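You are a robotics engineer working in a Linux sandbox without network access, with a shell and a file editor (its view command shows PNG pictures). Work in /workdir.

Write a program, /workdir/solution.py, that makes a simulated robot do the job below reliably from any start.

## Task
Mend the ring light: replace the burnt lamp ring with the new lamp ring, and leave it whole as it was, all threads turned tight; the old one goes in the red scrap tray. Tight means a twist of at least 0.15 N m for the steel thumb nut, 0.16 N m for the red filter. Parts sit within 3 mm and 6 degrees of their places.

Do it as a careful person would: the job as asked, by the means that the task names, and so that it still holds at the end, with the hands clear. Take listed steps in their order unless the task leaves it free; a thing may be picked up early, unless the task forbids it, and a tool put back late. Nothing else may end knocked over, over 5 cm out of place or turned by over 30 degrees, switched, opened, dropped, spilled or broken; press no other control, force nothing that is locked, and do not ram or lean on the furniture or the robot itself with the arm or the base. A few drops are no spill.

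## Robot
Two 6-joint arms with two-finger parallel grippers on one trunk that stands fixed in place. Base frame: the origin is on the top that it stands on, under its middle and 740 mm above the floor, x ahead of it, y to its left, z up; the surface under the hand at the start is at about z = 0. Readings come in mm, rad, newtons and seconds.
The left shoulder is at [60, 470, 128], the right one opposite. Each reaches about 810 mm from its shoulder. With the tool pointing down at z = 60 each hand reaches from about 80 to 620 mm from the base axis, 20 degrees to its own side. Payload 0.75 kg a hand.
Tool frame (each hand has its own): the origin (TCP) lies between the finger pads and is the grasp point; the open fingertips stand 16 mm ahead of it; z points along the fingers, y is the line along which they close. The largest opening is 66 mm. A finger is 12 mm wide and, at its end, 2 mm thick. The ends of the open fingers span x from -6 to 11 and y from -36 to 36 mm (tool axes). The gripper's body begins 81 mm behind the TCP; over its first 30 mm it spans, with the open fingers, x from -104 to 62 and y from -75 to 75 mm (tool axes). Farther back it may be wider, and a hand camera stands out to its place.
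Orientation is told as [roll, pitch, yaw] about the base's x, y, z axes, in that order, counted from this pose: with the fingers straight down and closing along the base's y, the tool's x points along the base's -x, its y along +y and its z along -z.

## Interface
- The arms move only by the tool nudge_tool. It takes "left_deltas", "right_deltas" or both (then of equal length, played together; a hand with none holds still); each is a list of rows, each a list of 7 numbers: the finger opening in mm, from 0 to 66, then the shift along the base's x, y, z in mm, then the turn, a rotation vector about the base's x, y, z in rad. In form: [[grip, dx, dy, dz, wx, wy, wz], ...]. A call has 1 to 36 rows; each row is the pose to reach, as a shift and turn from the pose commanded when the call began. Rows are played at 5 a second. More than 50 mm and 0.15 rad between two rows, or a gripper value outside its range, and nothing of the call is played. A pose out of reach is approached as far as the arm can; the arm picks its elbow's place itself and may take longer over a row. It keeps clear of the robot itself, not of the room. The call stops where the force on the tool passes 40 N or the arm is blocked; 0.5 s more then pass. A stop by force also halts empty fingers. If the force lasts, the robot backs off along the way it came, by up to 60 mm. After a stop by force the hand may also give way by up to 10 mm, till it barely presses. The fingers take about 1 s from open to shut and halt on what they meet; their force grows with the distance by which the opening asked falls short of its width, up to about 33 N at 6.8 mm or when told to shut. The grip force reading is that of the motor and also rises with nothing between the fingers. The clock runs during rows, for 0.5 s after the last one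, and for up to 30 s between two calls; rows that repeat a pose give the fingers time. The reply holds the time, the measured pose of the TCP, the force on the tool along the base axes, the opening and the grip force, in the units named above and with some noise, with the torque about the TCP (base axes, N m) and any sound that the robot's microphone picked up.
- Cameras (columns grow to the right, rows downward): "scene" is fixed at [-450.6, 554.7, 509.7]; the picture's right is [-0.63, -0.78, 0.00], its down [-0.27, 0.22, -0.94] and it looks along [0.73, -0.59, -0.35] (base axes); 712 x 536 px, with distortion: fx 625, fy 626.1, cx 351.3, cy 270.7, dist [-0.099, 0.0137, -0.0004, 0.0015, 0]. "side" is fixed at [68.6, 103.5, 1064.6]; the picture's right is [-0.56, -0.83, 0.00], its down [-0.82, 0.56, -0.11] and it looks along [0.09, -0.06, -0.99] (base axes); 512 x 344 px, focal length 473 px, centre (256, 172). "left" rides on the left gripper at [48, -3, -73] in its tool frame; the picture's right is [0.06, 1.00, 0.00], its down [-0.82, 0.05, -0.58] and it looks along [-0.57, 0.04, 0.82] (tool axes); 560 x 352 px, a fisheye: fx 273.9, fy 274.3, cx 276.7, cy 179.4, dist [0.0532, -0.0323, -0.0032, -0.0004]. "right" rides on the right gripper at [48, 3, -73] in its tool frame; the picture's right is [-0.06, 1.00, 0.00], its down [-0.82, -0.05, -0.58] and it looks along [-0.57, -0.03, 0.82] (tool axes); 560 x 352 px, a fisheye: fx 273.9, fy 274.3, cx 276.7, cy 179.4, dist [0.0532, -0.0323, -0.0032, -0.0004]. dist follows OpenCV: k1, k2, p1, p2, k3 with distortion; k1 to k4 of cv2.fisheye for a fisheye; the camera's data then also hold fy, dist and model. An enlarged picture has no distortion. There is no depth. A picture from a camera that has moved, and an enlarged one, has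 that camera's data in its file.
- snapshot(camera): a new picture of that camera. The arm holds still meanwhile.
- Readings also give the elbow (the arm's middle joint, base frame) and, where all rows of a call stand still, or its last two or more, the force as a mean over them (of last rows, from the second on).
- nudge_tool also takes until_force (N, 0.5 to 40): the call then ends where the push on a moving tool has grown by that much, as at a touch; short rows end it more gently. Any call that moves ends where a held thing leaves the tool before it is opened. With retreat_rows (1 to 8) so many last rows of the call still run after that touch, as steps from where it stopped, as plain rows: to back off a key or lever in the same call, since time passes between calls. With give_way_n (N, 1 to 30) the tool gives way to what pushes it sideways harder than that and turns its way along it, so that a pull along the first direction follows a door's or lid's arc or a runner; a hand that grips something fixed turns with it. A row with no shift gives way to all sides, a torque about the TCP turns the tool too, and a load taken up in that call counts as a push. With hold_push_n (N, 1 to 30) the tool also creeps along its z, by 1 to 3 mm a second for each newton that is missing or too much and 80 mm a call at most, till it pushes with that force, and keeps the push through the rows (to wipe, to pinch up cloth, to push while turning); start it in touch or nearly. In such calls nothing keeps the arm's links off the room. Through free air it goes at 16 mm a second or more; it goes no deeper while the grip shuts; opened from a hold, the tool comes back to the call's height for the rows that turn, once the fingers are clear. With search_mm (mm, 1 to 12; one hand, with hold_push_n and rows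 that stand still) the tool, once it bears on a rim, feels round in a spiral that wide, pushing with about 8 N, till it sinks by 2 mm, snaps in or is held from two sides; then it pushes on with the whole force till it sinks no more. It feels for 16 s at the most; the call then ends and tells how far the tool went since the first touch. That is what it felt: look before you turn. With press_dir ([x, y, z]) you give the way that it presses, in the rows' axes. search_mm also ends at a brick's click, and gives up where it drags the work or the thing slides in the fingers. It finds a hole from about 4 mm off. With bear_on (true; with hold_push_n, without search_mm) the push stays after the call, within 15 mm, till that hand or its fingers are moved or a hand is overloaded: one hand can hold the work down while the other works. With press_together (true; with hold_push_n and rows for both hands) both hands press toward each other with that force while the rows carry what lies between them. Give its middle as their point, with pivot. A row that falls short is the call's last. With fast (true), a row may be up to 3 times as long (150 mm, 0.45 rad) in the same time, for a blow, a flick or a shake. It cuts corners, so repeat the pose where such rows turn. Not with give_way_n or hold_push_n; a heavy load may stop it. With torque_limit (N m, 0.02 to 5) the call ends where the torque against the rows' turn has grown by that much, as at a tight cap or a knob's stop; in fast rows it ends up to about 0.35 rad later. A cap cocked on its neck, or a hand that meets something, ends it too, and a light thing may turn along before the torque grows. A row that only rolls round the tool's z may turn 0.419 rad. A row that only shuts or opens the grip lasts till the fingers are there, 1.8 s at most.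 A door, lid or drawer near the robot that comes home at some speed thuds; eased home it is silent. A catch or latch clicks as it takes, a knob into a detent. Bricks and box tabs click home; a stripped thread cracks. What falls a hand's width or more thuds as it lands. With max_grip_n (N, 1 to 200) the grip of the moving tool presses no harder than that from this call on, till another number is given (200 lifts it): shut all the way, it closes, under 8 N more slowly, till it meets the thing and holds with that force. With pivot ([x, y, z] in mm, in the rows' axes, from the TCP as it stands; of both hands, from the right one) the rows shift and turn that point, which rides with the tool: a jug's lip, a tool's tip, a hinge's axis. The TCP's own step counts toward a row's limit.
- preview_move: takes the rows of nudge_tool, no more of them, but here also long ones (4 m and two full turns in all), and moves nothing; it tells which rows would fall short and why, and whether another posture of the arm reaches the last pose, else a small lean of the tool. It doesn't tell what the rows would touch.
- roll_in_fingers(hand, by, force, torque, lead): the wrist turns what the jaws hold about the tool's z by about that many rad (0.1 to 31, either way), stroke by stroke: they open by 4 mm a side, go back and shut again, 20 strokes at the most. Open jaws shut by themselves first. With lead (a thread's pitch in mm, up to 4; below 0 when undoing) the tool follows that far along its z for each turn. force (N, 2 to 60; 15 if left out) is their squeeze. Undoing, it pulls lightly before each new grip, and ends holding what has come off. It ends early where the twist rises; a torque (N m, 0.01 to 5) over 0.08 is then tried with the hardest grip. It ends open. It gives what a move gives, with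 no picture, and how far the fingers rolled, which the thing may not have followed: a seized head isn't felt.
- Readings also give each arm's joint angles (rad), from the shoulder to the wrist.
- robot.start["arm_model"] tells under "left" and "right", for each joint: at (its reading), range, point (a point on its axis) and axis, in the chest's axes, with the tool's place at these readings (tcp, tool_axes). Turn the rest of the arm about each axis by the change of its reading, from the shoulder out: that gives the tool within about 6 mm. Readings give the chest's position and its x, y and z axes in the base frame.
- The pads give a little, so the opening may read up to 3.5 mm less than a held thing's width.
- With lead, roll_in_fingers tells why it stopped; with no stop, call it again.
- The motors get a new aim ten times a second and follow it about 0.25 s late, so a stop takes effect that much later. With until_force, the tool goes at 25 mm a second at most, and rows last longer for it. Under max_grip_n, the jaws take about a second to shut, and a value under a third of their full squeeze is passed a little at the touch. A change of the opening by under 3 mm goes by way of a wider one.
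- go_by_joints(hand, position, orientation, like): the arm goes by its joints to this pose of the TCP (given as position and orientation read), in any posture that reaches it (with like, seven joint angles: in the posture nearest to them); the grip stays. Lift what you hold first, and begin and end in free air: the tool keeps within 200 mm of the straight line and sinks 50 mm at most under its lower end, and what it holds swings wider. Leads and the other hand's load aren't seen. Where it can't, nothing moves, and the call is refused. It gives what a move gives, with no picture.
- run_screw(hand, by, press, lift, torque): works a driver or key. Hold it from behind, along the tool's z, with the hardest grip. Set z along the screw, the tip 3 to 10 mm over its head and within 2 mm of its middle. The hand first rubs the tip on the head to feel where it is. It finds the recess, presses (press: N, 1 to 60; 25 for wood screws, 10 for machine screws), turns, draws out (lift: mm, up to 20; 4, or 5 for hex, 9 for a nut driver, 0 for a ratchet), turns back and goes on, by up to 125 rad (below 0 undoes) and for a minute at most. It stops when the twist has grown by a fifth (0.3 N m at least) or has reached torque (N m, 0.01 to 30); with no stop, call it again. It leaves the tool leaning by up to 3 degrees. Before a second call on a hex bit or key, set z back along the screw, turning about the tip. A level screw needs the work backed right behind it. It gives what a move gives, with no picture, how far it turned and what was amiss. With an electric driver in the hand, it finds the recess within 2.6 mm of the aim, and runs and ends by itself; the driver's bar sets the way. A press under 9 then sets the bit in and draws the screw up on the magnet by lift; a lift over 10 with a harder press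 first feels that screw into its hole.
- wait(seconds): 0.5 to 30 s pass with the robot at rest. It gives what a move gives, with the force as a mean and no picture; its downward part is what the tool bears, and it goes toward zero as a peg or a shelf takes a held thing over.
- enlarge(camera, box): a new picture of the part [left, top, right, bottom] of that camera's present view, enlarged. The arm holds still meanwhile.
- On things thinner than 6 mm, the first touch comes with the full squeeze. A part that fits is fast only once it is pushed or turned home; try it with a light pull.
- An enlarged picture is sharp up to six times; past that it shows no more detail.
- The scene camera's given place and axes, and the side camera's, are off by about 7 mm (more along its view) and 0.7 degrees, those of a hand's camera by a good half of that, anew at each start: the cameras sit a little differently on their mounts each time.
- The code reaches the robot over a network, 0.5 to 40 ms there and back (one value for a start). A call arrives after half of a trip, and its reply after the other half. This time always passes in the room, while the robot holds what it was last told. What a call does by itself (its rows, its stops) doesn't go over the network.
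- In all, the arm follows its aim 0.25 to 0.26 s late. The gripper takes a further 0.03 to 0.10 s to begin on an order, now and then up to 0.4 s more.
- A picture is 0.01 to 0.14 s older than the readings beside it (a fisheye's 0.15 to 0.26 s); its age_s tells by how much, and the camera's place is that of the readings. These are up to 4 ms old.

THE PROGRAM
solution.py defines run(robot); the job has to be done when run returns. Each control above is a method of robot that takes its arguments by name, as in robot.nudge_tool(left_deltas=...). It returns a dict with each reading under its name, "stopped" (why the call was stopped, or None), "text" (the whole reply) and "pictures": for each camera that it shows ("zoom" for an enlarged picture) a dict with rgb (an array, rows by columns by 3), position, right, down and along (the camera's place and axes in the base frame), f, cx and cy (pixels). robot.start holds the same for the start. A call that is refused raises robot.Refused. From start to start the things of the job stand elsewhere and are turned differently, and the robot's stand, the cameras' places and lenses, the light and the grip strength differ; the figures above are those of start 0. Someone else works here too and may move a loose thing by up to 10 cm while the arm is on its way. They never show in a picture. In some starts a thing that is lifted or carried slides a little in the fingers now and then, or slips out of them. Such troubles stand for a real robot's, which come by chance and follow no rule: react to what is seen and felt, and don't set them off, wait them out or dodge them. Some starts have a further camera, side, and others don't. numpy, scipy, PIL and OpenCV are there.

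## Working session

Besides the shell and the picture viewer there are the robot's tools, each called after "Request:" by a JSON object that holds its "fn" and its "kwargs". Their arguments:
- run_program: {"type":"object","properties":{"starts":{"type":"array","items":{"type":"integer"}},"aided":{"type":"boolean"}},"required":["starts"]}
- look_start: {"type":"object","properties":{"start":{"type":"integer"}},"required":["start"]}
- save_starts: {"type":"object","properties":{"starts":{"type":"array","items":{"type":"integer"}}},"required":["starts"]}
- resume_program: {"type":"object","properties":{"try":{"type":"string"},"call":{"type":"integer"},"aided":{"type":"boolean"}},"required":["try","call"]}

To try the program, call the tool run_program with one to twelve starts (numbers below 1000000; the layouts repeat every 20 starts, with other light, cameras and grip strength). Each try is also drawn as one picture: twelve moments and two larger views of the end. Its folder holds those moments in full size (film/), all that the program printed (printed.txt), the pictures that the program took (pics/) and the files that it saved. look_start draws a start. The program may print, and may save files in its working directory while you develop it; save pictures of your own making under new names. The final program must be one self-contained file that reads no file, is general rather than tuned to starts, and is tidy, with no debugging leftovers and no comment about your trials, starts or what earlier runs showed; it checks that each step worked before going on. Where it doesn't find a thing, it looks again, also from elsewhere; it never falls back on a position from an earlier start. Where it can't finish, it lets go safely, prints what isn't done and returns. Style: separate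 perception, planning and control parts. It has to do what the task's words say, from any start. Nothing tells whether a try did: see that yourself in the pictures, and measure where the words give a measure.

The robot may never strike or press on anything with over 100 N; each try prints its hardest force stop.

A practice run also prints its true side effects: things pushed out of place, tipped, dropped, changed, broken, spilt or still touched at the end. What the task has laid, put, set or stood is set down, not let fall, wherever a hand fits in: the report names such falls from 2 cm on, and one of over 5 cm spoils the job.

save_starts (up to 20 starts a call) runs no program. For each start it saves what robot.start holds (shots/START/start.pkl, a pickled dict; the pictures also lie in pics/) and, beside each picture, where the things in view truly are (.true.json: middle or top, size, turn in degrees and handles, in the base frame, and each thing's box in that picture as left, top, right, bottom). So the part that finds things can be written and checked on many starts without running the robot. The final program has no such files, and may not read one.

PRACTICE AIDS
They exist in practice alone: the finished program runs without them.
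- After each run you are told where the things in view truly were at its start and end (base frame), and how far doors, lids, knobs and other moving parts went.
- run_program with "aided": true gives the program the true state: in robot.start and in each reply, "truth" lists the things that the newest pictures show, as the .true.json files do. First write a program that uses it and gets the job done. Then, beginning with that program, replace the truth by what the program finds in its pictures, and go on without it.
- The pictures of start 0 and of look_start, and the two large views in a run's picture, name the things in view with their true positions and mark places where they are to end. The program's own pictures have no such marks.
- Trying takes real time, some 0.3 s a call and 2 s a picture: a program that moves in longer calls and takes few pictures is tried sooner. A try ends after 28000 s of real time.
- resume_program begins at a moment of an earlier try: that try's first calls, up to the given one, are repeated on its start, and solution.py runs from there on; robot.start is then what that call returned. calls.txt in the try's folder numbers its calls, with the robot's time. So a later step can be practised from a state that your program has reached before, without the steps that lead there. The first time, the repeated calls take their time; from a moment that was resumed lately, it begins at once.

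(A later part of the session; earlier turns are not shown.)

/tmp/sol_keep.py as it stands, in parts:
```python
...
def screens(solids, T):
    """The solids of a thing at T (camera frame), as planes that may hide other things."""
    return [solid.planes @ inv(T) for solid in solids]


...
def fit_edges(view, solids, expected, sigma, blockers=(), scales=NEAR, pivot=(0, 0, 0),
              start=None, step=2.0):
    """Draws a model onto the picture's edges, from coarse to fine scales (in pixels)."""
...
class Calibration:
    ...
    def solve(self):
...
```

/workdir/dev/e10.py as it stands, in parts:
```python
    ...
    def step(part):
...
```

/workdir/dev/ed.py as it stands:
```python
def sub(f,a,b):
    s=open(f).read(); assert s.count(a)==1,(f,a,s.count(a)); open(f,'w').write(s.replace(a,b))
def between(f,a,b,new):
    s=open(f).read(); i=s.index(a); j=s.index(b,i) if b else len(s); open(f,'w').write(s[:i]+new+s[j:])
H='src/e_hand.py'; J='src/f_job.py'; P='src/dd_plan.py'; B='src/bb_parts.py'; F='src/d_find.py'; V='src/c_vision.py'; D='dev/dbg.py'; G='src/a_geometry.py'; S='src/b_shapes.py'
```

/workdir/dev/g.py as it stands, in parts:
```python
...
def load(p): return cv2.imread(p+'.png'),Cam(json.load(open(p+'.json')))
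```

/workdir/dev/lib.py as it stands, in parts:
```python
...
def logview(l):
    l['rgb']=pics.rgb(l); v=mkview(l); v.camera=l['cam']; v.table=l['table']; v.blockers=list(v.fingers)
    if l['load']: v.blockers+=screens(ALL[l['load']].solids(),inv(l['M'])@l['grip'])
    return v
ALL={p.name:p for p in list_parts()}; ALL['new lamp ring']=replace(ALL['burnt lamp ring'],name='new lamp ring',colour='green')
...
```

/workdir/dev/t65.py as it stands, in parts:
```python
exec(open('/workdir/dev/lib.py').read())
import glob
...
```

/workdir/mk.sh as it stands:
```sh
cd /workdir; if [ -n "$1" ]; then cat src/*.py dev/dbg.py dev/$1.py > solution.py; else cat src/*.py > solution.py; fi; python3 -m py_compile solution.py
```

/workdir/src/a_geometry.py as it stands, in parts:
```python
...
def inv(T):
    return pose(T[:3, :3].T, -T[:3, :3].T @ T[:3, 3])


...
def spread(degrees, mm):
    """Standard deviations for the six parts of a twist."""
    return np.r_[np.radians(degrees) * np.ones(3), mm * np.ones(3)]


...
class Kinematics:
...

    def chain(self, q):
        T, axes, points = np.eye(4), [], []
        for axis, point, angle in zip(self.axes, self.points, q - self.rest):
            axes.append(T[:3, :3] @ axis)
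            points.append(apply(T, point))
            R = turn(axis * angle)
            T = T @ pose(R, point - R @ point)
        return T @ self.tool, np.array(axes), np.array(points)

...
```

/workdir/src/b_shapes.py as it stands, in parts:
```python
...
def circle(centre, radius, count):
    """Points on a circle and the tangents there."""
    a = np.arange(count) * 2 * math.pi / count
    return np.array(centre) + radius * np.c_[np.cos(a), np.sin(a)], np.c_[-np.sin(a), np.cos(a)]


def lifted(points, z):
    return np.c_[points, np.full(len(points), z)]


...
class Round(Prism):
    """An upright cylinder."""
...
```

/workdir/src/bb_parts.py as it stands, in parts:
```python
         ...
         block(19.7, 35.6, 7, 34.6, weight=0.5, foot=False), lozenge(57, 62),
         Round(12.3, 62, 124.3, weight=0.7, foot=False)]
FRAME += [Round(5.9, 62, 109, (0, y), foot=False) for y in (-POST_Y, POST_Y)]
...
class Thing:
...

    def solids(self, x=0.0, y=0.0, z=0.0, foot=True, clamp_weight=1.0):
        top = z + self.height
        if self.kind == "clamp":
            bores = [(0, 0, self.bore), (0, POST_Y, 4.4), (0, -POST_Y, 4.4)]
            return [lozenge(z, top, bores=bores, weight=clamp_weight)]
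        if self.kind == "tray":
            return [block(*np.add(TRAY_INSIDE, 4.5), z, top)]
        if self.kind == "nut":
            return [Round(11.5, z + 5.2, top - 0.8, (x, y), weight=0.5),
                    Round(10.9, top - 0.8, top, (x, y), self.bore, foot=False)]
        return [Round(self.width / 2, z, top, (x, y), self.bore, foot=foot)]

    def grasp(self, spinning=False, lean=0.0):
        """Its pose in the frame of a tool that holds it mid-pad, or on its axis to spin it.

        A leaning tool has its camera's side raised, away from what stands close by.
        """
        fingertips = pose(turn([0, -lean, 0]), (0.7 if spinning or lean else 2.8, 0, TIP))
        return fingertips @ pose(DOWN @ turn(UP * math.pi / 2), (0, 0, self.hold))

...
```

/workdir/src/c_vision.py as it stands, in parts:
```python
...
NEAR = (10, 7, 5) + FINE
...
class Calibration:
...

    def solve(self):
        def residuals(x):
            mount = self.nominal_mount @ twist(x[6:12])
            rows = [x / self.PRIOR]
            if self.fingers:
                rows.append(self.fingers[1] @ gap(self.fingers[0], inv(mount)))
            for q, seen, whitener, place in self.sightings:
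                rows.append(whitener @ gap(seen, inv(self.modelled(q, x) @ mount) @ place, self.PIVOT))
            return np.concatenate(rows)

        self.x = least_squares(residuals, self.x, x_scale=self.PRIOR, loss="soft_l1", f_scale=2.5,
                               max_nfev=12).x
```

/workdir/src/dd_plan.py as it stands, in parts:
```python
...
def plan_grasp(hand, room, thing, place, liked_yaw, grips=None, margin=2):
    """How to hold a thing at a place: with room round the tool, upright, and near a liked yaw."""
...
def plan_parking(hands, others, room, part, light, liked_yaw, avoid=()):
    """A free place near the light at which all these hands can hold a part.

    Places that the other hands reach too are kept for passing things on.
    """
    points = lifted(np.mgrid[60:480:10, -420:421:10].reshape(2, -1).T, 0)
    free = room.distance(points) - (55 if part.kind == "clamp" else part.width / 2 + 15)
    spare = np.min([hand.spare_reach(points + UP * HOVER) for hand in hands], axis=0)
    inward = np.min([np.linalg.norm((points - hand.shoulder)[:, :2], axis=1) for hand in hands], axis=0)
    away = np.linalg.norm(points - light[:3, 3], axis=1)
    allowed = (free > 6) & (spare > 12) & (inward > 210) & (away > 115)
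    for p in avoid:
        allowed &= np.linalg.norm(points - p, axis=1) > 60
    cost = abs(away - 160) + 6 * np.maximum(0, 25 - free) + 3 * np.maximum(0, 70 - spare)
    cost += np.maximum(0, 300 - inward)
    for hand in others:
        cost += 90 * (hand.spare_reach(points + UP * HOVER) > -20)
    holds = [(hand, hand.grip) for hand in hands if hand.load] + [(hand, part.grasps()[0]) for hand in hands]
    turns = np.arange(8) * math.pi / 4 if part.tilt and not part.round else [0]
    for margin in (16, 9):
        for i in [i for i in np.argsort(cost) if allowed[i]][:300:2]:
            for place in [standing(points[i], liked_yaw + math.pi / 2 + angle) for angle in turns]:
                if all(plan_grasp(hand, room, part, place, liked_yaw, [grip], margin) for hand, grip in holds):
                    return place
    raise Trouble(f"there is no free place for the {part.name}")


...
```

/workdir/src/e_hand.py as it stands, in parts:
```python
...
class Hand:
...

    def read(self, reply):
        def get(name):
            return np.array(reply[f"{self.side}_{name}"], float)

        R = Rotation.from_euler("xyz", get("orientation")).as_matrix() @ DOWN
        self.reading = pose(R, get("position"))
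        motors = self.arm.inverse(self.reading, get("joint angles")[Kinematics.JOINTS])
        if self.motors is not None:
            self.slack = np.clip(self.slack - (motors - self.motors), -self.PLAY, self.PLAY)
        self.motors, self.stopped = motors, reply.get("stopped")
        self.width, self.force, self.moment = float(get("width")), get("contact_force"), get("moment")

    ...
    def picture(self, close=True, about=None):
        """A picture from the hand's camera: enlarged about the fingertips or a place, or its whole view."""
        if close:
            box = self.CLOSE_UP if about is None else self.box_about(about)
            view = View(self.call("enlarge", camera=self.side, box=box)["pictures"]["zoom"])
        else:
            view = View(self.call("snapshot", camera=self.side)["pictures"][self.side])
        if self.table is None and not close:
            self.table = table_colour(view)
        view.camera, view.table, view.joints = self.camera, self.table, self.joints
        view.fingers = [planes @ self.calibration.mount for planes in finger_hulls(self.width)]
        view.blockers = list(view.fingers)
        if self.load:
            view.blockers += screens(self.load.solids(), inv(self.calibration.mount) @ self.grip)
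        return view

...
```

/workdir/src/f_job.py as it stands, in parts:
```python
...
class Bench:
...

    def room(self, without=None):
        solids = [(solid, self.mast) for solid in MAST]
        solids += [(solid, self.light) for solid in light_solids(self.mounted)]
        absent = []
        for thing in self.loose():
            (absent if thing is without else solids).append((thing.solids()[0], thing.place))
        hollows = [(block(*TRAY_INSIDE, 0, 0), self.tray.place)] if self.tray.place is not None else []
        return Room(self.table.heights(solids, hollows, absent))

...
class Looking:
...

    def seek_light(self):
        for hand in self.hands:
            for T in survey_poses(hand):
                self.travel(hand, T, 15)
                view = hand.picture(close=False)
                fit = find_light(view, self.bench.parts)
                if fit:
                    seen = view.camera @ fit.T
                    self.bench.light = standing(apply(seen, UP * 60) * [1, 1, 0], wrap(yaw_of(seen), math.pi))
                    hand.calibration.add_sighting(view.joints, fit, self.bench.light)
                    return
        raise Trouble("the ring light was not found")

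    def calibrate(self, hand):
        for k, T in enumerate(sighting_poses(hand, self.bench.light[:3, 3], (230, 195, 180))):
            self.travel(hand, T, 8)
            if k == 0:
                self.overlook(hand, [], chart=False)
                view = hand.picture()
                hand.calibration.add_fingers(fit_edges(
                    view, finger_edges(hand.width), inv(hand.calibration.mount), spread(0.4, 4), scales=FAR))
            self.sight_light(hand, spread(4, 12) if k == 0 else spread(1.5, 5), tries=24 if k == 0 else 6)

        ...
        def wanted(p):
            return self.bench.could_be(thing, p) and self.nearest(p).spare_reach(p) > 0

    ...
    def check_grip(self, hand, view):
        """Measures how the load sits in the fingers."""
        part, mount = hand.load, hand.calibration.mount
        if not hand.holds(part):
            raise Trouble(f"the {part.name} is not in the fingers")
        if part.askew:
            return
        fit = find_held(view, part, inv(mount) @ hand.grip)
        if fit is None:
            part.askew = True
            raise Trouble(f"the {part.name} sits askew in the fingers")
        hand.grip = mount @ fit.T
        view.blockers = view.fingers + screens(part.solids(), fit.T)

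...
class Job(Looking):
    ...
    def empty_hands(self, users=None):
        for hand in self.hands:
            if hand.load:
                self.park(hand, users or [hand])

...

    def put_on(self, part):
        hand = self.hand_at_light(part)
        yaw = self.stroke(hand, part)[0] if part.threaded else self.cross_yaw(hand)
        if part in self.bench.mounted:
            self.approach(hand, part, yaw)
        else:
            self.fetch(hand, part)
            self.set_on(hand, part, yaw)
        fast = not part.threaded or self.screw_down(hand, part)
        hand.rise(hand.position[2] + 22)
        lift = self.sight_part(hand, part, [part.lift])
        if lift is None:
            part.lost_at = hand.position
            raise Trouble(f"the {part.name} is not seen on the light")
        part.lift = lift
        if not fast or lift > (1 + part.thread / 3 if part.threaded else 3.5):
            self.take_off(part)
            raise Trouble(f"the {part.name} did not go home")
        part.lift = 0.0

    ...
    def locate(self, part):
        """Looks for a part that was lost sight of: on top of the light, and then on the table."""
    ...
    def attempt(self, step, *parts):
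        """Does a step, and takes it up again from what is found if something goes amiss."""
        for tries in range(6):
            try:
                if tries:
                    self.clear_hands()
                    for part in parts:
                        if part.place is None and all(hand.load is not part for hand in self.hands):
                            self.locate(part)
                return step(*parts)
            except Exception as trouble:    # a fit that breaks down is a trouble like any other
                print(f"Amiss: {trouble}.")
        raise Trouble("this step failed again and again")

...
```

```bash
cd /workdir; python3 - <<'E'
exec(open('dev/ed.py').read())
sub(B,'''         Round(12.3, 62, 124.3, weight=0.7, foot=False)]''','''         Round(12.3, 62, 123.7, weight=0.7, foot=False), Round(10.7, 123.7, 125.8, bore=8.8, foot=False)]''')
sub(B,'''    def grasp(self, spinning=False, lean=0.0):''','''    def screens(self, T):
        """The convex pieces with which it hides other things, from a camera in whose frame it is at T."""
        if self.bore < 10:
            return screens(self.solids(), T)
        cuts = lifted(lifted(circle((0, 0), 1, 8)[0], 0), 0.92 * self.bore - 1)
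        return [np.r_[self.solids()[0].planes, [cut]] @ inv(T) for cut in cuts]

    def grasp(self, spinning=False, lean=0.0):''')
sub(H,'view.blockers += screens(self.load.solids(), inv(self.calibration.mount) @ self.grip)','view.blockers += self.load.screens(inv(self.calibration.mount) @ self.grip)')
sub(J,'view.blockers = view.fingers + screens(part.solids(), fit.T)','view.blockers = view.fingers + part.screens(fit.T)')
sub(J,'''                            self.locate(part)
                return step(*parts)''','''                            self.locate(part)
                if tries == 3:
                    self.empty_hands()
                return step(*parts)''')
sub('dev/lib.py',"screens(ALL[l['load']].solids(),inv(l['M'])@l['grip'])","ALL[l['load']].screens(inv(l['M'])@l['grip'])")
E
cat src/d_find.py; grep -n -B22 -A22 "do not get round" runs/031_start127/log.txt | cut -c1-170
```

```text
# Hue (degrees), saturation, and brightness against the table's, once the colour cast is taken out.
TABLE_COLOUR = np.array([170.0, 155.0, 128.0])
COLOURS = {"red": ((-25, 14), (0.1, 1), (0.25, 9)),
           "brown": ((5, 34), (0.33, 0.85), (0.08, 0.75)),
           "gold": ((32, 60), (0.52, 1), (0.5, 9)),
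           "green": ((85, 175), (0.25, 1), (0.15, 9)),
           "blue": ((195, 255), (0.22, 1), (0.2, 9)),
           "white": ((-180, 360), (0, 0.15), (0.75, 9)),
           "black": ((-180, 360), (0, 0.4), (0, 0.85)),
           "steel": ((-180, 360), (0, 0.33), (0, 9))}


def table_colour(view):
    """The table's colour in a picture that shows little else below the camera."""
    height, width = view.rgb.shape[:2]
    return np.median(view.rgb[:height // 3, width // 5:-width // 5].reshape(-1, 3), axis=0)


def colours_at(view, Q):
    """The colours of points (camera frame), as shares of the table's colour."""
    columns, rows = np.round(view.project(Q)).astype(int).T
    return view.smooth[rows, columns] / view.table


def has_colour(view, Q, colour):
    """Which of these points (camera frame) have this colour."""
    rgb = np.float32(colours_at(view, Q) * TABLE_COLOUR / TABLE_COLOUR[0])
    hsv = cv2.cvtColor(rgb[None], cv2.COLOR_RGB2HSV)[0]
    hsv[:, 0] -= 360 * (hsv[:, 0] > 300)
    low, high = np.array(COLOURS[colour]).T
    return ((hsv >= low) & (hsv <= high)).all(1)


def colour_share(view, Q, colour, blockers=()):
    """The share of those points (camera frame) in view that have this colour."""
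    Q = Q[unhidden(Q, view.sees(Q), blockers)]
    return has_colour(view, Q, colour).mean() if len(Q) >= 8 else 0.0


def looks_bare(view, Q):
    """Which of these points (camera frame) have the colour of the table, lit or in shadow."""
    shade = np.log(colours_at(view, Q) + 0.01)
    level = shade.mean(1)
    return (abs(shade - level[:, None]).max(1) < 0.055) & (level > -0.75) & (level < 0.4)


def face_points(thing):
    """Points spread over a thing's top face."""
    radii = np.interp([0.25, 0.5, 0.75], [0, 1], [thing.bore, thing.width / 2])
    return lifted(np.concatenate([circle((0, 0), radius, 30)[0] for radius in radii]), thing.height)


class Overhead:
    """The edges in a view, or near a place, redrawn from straight above and true to scale at one height."""

    def __init__(self, view, height, near=None):
        eye = view.camera[:3, 3]
        middle, reach, finest = (eye, 1.4 * (eye[2] - height), 0.7) if near is None else (near, 44, 0.45)
        self.height, self.cell = height, max(finest, (eye[2] - height) / view.focal[0])
        count = int(reach / 2 / self.cell)
        self.corner = middle[:2] - 2 * count * self.cell
        coarse = self.corner + (np.indices((count, count)).reshape(2, -1).T * 4 + 1.5) * self.cell
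        Q = apply(inv(view.camera), lifted(coarse, height))
        size = (4 * count, 4 * count)
        pixels = cv2.resize(np.float32(view.project(Q)).reshape(count, count, 2), size)
        seen = cv2.resize(np.float32(view.sees(Q)).reshape(count, count), size) > 0.99
        picture = cv2.remap(view.tone, pixels, None, cv2.INTER_LINEAR, borderMode=cv2.BORDER_REPLICATE)
        if near is not None:
            picture -= cv2.GaussianBlur(picture, (0, 0), 1 / self.cell)     # takes out soft shadows
        gx, gy = (cv2.Sobel(picture, -1, *order, scale=1 / 8) for order in ((0, 1), (1, 0)))
        doubled = np.dstack([(gx * gx - gy * gy).sum(2), 2 * (gx * gy).sum(2)])
        energy = (gx * gx + gy * gy).sum(2)
        self.edges = cv2.GaussianBlur(doubled * (seen / (energy + 12))[..., None], (0, 0), 0.8)

    def match(self, points, directions):
        """For each cell, how well an outline that is centred there agrees with the edges."""
        cells = np.round(points / self.cell).astype(int)
        half = abs(cells).max()
        angle = 2 * np.arctan2(directions[:, 0], -directions[:, 1])
        score = 0
        for channel, wave in enumerate((np.cos(angle), np.sin(angle))):
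            kernel = np.zeros((2 * half + 1, 2 * half + 1), np.float32)
            np.add.at(kernel, tuple((cells + half).T), wave / len(wave))
            score = score + cv2.filter2D(self.edges[..., channel], -1, kernel, borderType=cv2.BORDER_CONSTANT)
        return score

    def peaks(self, scores, least, count):
        """The cells and the places of the highest peaks in a map of scores."""
        cells = np.argwhere((scores > least) & (scores == ndimage.maximum_filter(scores, int(12 / self.cell))))
        cells = sorted(map(tuple, cells), key=lambda cell: -scores[cell])[:count]
        return [(cell, self.corner + np.array(cell) * self.cell) for cell in cells]


def propose(view, thing, level, count=8):
    """Poses at which the outline of a thing that stands at this level might lie."""
    overhead = Overhead(view, level + thing.height)
    found = [solid.edges(UP * 1e5, 2 * overhead.cell) for solid in thing.solids()]
    points, directions = (np.concatenate(column) for column in zip(*found))
    on_top = points[:, 2] > thing.height - 0.01
    yaws = [0.0] if thing.round else np.arange(0, math.pi, math.pi / 36)
    scores = np.array([overhead.match(*(a[on_top] @ turn(UP * yaw).T[:, :2] for a in (points, directions)))
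                       for yaw in yaws])
    return [standing((*p, level), yaws[scores[:, i, j].argmax()])
            for (i, j), p in overhead.peaks(scores.max(0), 0.15, count)]


def find_loose(view, thing, level=0.0, wanted=lambda p: True):
    """The pose of a thing that lies flat at this level and at a wanted place, or None.

    Where it was last seen is tried too, and is preferred.
    """
    guesses = [(guess, 0.0) for guess in propose(view, thing, level)]
    guesses += [] if thing.place is None else [(at_height(thing.place, level), 0.1)]
    sigma = np.r_[0.012, 0.012, 0.01 if thing.round else 0.1, 4, 4, 1.5]
    best, best_score = None, 0.0
    for guess, bonus in guesses:
        expected = inv(view.camera) @ guess
        face = apply(expected, face_points(thing))
        if not wanted(guess[:3, 3]) or colour_share(view, face, thing.colour) < 0.3:
            continue
        fit = fit_edges(view, thing.solids(), expected, sigma, view.blockers, NEAR[2:],
                        (0, 0, thing.height), step=1.2)
        if fit.score > max(best_score - bonus, 0.42):
            found = view.camera @ fit.T
            best, best_score = standing((*found[:2, 3], level), yaw_of(found)), fit.score
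    return best


def propose_lumps(view, radius):
    """Places of small things of any shape: many edges within a radius, and few round it."""
    overhead = Overhead(view, radius)
    half = int(2 * radius / overhead.cell)
    r = np.hypot(*np.mgrid[-half:half + 1, -half:half + 1]) * overhead.cell / radius
    inner, outer = r < 1.15, (r > 1.45) & (r < 2)
    kernel = inner / inner.sum() - 1.5 * outer / outer.sum()
    scores = cv2.filter2D(np.linalg.norm(overhead.edges, axis=2), -1, kernel)
    return [np.r_[p, 0] for _, p in overhead.peaks(scores, 0.1, 100)]


def slide_outline(view, overhead, solids, T):
    """Slides a thing's outline, as seen at T, over an overhead view.

    Returns how well it agrees at best, and where. A place that does not stand out counts for nothing.
    """
    eye = view.camera[:3, 3]
    P, D, _ = visible_edges(view, solids, inv(view.camera) @ T, (), 1.0)
    if len(P) < 60:
        return 0.0, T
    rays = apply(T, np.array([P, P + D])) - eye
    cast = (eye - T[:3, 3] + rays * (overhead.height - eye[2]) / rays[..., 2:])[..., :2]
    scores = overhead.match(cast[0], cast[1] - cast[0])
    cell, p = overhead.peaks(scores, -1, 1)[0]
    away = np.hypot(*(np.indices(scores.shape).T - cell).T) * overhead.cell
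    stands_out = scores[cell] - scores[(away > 6) & (away < 20)].max() > 0.035
    return scores[cell] * stands_out, standing((*p, T[2, 3]), yaw_of(T))


def fit_ways(view, near):
    """For each way that a nut can lie near a place, the evidence in a close view and the nut's place."""
    overhead, guesses = Overhead(view, near[2] + NUT_MIDDLE, near), []
    for way, (tilt, yaw) in enumerate(NUT_WAYS):
        score, start = slide_outline(view, overhead, tipped_solids(tilt), standing(near, yaw))
        if score > 0.22:
            guesses.append((score + (math.sin(tilt) < 0.3), way, start))
    evidence, places = np.zeros(len(NUT_WAYS)), {}
    for _, way, start in sorted(guesses, key=lambda guess: -guess[0])[:14]:
        tilt = NUT_WAYS[way][0]
        solids, sigma = tipped_solids(tilt), np.r_[0.02, 0.02, 0.01 + 0.2 * math.sin(tilt), 2, 2, 3]
        fit = fit_edges(view, solids, inv(view.camera) @ start, sigma, view.blockers, NEAR[1:-2],
                        UP * NUT_MIDDLE, step=1.2)
        found = view.camera @ fit.T
        evidence[way] = (fit.score - 0.25) * visible_edges(view, solids, fit.T, view.blockers, 1.0)[2].sum()
        places[way] = standing((*found[:2, 3], near[2]), yaw_of(found))
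    return evidence, places


def beyond_outline(solid, x, eye, points):
    """How far points of the table lie outside what a solid at x (place and yaw) hides from an eye."""
    corners = np.r_[lifted(solid.outline, solid.z0), lifted(solid.outline, solid.z1)]
    rays = apply(standing((*x[:2], 0), x[2]), corners) - eye
    sides = ConvexHull(eye[:2] - rays[:, :2] * eye[2] / rays[:, 2:]).equations
    return (points @ sides[:, :2].T + sides[:, 2]).max(1)


def find_tray(view, tray, wanted):
    """The pose at which the tray's outline best parts its colour from bare table, or None.

    Where it was last seen is tried too, and is preferred.
    """
    eye, body = view.camera[:3, 3], tray.solids()[0]
    cell, shape = eye[2] / 130, (360, 360)
    ground = (np.indices(shape).reshape(2, -1).T - 180) * cell + eye[:2]
    Q = apply(inv(view.camera), lifted(ground, 0))
    seen = view.sees(Q)
    red, bare = seen.copy(), seen.copy()
    red[seen], bare[seen] = has_colour(view, Q[seen], tray.colour), looks_bare(view, Q[seen])
    blobs = ndimage.label(ndimage.binary_opening(red.reshape(shape), iterations=2))[0].ravel()
    areas = np.bincount(blobs)[1:] * cell ** 2
    for blob in 1 + np.argsort(-areas)[:(areas > 2000).sum()]:
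        middle = ground[blobs == blob].mean(0)
        near = ((blobs > 0) | bare) & (np.linalg.norm(ground - middle, axis=1) < 140)
        points, labels = ground[near], np.where(bare[near], 1, -1)
        starts = [np.r_[middle, yaw] for yaw in np.arange(4) * math.pi / 4]
        starts += [] if tray.place is None else [np.r_[tray.place[:2, 3], yaw_of(tray.place)]]
        fits = [least_squares(lambda x: np.tanh(beyond_outline(body, x, eye, points) / 3) - labels,
                              start, x_scale=(1, 1, 0.02), ftol=1e-3) for start in starts]
        x = fits[np.argmin([fit.cost * (0.7 if k == 4 else 1) for k, fit in enumerate(fits)])].x
        inside = seen & (beyond_outline(body, x, eye, ground) < 0)
        filled = red[inside].sum()
        if filled > max(4000 / cell ** 2, 12 * bare[inside].sum(), inside.sum() / 2) and wanted(np.r_[x[:2], 0]):
            return standing((*x[:2], 0), x[2])
    return None


def find_held(view, part, expected):
    """The fit of a part between the fingers (camera frame), or None. A slight tilt counts as none."""
    def fit_with(tilt, scales):
        sigma = np.r_[np.radians([tilt, 0.3, 0.5 if part.round else 1.5]), 1.5, 3, 3]
        return fit_edges(view, part.solids(), expected, sigma, view.fingers, scales,
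                         (0, 0, part.height / 2), step=1.0)

    level, free = fit_with(0.2, NEAR), fit_with(8, FAR)
    fit = free if free.score > level.score + 0.03 else level
    return fit if fit.score > 0.4 else None


def find_on_light(view, part, light, others, lifts):
    """How far above its seat a part sits on the light (camera frame), or None if it is not there."""
    seat, blockers = light @ shift(*part.seat), view.blockers + screens(light_solids(others), light)
    sigma = np.r_[0.008, 0.008, 0.004, 0.4, 0.4, 3]
    fits = [fit_edges(view, part.solids(foot=False), seat @ shift(0, 0, lift), sigma, blockers, NEAR[2:],
                      (0, 0, part.height), step=1.0) for lift in lifts]
    for fit in sorted(fits, key=lambda fit: -fit.score):
        lift = apply(inv(seat) @ fit.T, UP * part.height)[2] - part.height
        colour = colour_share(view, apply(fit.T, face_points(part)), part.colour, blockers)
        if fit.score > 0.42 and colour > 0.2 and lift > -2.5:
            return max(lift, 0.0)
    return None


def find_light(view, parts):
    """The fit of the whole light under the red filter, or None if the view doesn't show it."""
    cap, solids = parts[-1], light_solids(parts)
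    top = np.add(cap.seat, UP * cap.height)
    for guess in propose(view, cap, cap.seat[2], count=20):
        if colour_share(view, apply(inv(view.camera) @ guess, face_points(cap)), cap.colour) < 0.4:
            continue
        guesses = [inv(view.camera) @ guess @ standing(np.negative(cap.seat), yaw)
                   for yaw in np.arange(-0.5, 0.5, 1 / 8) * math.pi]
        fits = [fit_edges(view, solids, T, spread(5, 12), view.blockers, NEAR[:-2], top, step=4) for T in guesses]
        fit = search_edges(view, solids, max(fits, key=lambda f: f.score).T, spread(3, 5), view.blockers, top)
        if fit.score > 0.5 and tilt_of(view.camera @ fit.T) < 0.2:
            return fit
    return None


241- 335  588   grip [ 1.7 -0.3  0.  -0.1  0.7  0.7] w 50.6 at [340.3  22.4 138. ] [([360.0, 30.0, 142.0], -88.0, 0)]
242- 335  588   sight 0.75 [ 0.2  0.2  0.2 -0.7  1.  -0.1]
243- 335  588  > park left [left]
244- 336  593   travel left [270.7 199.  170. ]/-89 [-0.2 -0.4  1. ] 
245- 338  596   travel left [270.2 247.   62. ]/-89 [1.2 0.6 0.4] 
246- 339  596   grip [ 1.7 -0.5 -0.  -0.1  0.7  0.7] w 50.6 at [268.9 249.4  43.2] [([294.0, 259.0, 47.0], -88.0, 2)]
247- 341  599   push [0.2 0.3 0.2] [270.1 246.7  23.2] yaw -89 w 50.6 F [-1.4  1.3 -0.9] tw -0.06
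248- 342  600   push [ 0.5  0.2 -0.1] [269.8 246.8  21.5] yaw -90 w 50.6 F [-2.3  1.4 -1.9] tw -0.03
249- 343  601   push [-0.4  0.1 -1.2] [270.6 246.9  20.6] yaw -90 w 50.6 F [-0.5  0.3 -0.4] tw -0.03
250- 344  602   push [-1.3  1.3 -2.6] [271.4 245.8  20. ] yaw -89 w 50.6 F [-1.8  0.9  3.5] tw -0.02
251- 345  603   push [-1.4  1.5 -4.4] [271.6 245.6  19.8] yaw -89 w 50.6 F [-2.4  2.5  7. ] tw 0.01
252- 345  603   touch True 1.4 [-2.4  2.5  7. ]
253- 347  606   push [-1.3  1.2 -0.6] [272.6 244.4  62.6] yaw -89 w 62.7 F [ 0.5 -0.8 -0.2] tw -0.07
254- 348  606   find diffuser ring [271.1 248.2   0. ]/1  [([297.0, 258.0, 5.0], -87.0, 0)]
255- 348  606   lower_to [270. 250.   0.]/1 True
256- 348  606  > take_off reflector ring
257- 348  606   > approach left reflector ring -1.56
258- 350  611    travel left [340.9  18.6 160. ]/-89 [ 0.4  0.4 -0.8] 
259- 352  612    sight 0.69 [ 0.   0.  -0.2 -0.4 -0.8  0.4]
260- 355  617    settle 0.9 False [-0.2 -0.1  0.7]
261- 356  617    sight 0.58 [ 0.2 -0.   0.2  0.5  0.8 -0.3]
262- 362  624    settle 0.9 False [0.  1.4 2.2]
263: 362  624   ! approach the fingers do not get round the reflector ring
264- 362  624  > clear_hands
265- 363  627   push [ 0.4 -1.  -4. ] [340.4  18.4 174. ] yaw -89 w 62.7 F [-4.4  6.1 -2.3] tw -0.02
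266- 363  627  > locate reflector ring
267- 364  628   travel left [340.9  21.4 170. ]/-89 [-0.3 -0.5  0.3] 
268- 366  629   sight 0.66 [ 0.2 -0.1 -0.1 -0.9 -1.7  0.1]
269- 366  629   lift reflector ring 1.78 [(82.0, -89.0, 0)] 
270- 366  629  > take_off reflector ring
271- 366  629   > approach left reflector ring -1.56
272- 367  631    travel left [340.9  18.6 160. ]/-89 [ 0.1  0.4 -2.6] 
273- 369  632    sight 0.69 [-0.3  0.2 -0.1  1.4  1.5  0.1]
274- 372  637    settle 0.9 False [ 0.1  0.3 -0.8]
275- 373  637    sight 0.58 [ 0.1 -0.1  0.1 -0.4  0.2  0.5]
276- 377  642    settle 0.9 True [ 0.4 -0.4  0.6]
277- 379  647   push [-0.6  1.2  1.7] [341.   17.8 155.8] yaw -89 w 50.9 F [ 6.1 -7.8  2.4] tw -0.02
278- 380  647   grip [ 1.1 -0.   0.   0.1 -0.9 -0.6] w 50.9 at [341.1  19.9 135.6] [([361.0, 29.0, 141.0], -89.0, 0)]
279- 380  647   sight 0.81 [-0.3 -0.1 -0.1 -0.8 -1.2 -0.1]
280- 380  647  > park left [left]
281- 381  650   travel left [130.4  80.4 170. ]/-89 [-1.4 -0.7  0.5] 
282- 383  653   travel left [129.9 128.4  62. ]/-89 [ 1.7 -0.3  1.1] 
283- 384  653   grip [ 1.1 -0.1  0.   0.  -1.  -0.8] w 50.9 at [128.2 130.2  40.6] [([150.0, 142.0, 46.0], -90.0, 2)]
284- 386  656   push [ 0.8 -0.3  0.6] [129.2 128.8  24.7] yaw -89 w 50.9 F [ 1.7 -0.9 -1.9] tw 0.02
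285- 387  657   push [ 0.7 -0.4  0.5] [129.3 128.9  22.9] yaw -89 w 50.9 F [-0.5 -2.  -0.8] tw 0.04
```

```bash
cd /workdir; sh mk.sh; awk 'length>110{print FILENAME":"FNR": "length}' src/*.py; python3 - <<'E'
import ast,re,collections
s=open('solution.py').read(); t=ast.parse(s)
names=collections.Counter(re.findall(r'[A-Za-z_]\w*',s))
for n in ast.walk(t):
    if isinstance(n,(ast.FunctionDef,ast.ClassDef)) and names[n.name]<2: print('unused',n.name)
    if isinstance(n,ast.Name) and isinstance(n.ctx,ast.Store) and names[n.id]<2: print('unused var',n.id)
    if isinstance(n,ast.Attribute) and isinstance(n.ctx,ast.Store) and names[n.attr]<2: print('unused attr',n.attr)
    if isinstance(n,ast.FunctionDef):
        src=ast.get_source_segment(s,n); c=collections.Counter(re.findall(r'[A-Za-z_]\w*',src))
        for a in n.args.args:
            if c[a.arg]<2 and a.arg!='self': print('unused arg',n.name,a.arg)
        for m in ast.walk(n):
            if isinstance(m,ast.Name) and isinstance(m.ctx,ast.Store) and c[m.id]<2 and m.id!='_': print('unused local',n.name,m.id)
nodoc=[n.name for n in ast.walk(t) if isinstance(n,(ast.FunctionDef,ast.ClassDef)) and not ast.get_docstring(n) and n.end_lineno-n.lineno>6]
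print(nodoc)
E
wc solution.py
```

```text
src/d_find.py:89: 111
src/d_find.py:210: 113
src/d_find.py:250: 114
src/dd_plan.py:151: 111
unused run
unused arg edges eye
['__init__', 'chain', '__init__', 'edges', 'solids', '__init__', 'solve', '__init__', '__init__', 'read', 'room', 'seek_light', 'calibrate', 'put_on', 'residuals']
 2051 11525 94870 solution.py
```

```bash
cd /workdir; python3 - <<'E'
exec(open('dev/ed.py').read())
sub(F,'''        cells = np.argwhere((scores > least) & (scores == ndimage.maximum_filter(scores, int(12 / self.cell))))
''','''        highest = ndimage.maximum_filter(scores, int(12 / self.cell))
        cells = np.argwhere((scores > least) & (scores == highest))
''')
sub(F,'''        filled = red[inside].sum()
        if filled > max(4000 / cell ** 2, 12 * bare[inside].sum(), inside.sum() / 2) and wanted(np.r_[x[:2], 0]):
''','''        filled = red[inside].sum() > max(4000 / cell ** 2, 12 * bare[inside].sum(), inside.sum() / 2)
        if filled and wanted(np.r_[x[:2], 0]):
''')
sub(F,'''        fits = [fit_edges(view, solids, T, spread(5, 12), view.blockers, NEAR[:-2], top, step=4) for T in guesses]
''','''        fits = [fit_edges(view, solids, T, spread(5, 12), view.blockers, NEAR[:-2], top, step=4)
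                for T in guesses]
''')
sub(P,'''                if all(plan_grasp(hand, room, part, place, liked_yaw, [grip], margin) for hand, grip in holds):
''','''                if all(plan_grasp(h, room, part, place, liked_yaw, [grip], margin) for h, grip in holds):
''')
sub(G,'''    def chain(self, q):
''','''    def chain(self, q):
        """The tool's pose, and each joint's axis and a point on it."""
''')
sub(B,'''    def solids(self, x=0.0, y=0.0, z=0.0, foot=True, clamp_weight=1.0):
''','''    def solids(self, x=0.0, y=0.0, z=0.0, foot=True, clamp_weight=1.0):
        """Its shape, with its origin at x, y, z. The edge of its foot is hidden if it sits on a part."""
''')
sub(H,'''    def read(self, reply):
''','''    def read(self, reply):
        """Takes in the readings of a reply."""
''')
sub(J,'''    def room(self, without=None):
''','''    def room(self, without=None):
        """The free space as it is now, or as it would be without one loose thing."""
''')
sub(J,'''    def seek_light(self):
''','''    def seek_light(self):
        """Looks over the table until the light is found. Where it is seen fixes the frame for all else."""
''')
sub(J,'''    def calibrate(self, hand):
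''','''    def calibrate(self, hand):
        """Shows a hand's camera its own fingers, and the light from three sides."""
''')
sub(J,'''    def put_on(self, part):
''','''    def put_on(self, part):
        """Fits a part onto the light, and looks whether it sits home."""
''')
sub(V,'''    def solve(self):
''','''    def solve(self):
        """Fits the unknowns to all that has been seen."""
''')
sub(B,'''        cuts = lifted(lifted(circle((0, 0), 1, 8)[0], 0), 0.92 * self.bore - 1)
        return [np.r_[self.solids()[0].planes, [cut]] @ inv(T) for cut in cuts]
''','''        cuts = [(x, y, 0, 0.92 * self.bore - 1) for x, y in circle((0, 0), 1, 8)[0]]
        return [np.r_[self.solids()[0].planes, [cut]] @ inv(T) for cut in cuts]
''')
sub(B,'''"""The convex pieces with which it hides other things, from a camera in whose frame it is at T."""''','''"""The convex pieces with which it hides things when it is at T. A wide bore hides nothing."""''')
E
sh mk.sh full && echo built; awk 'length>110{print FILENAME":"FNR": "length}' src/*.py
```

```text
built
```

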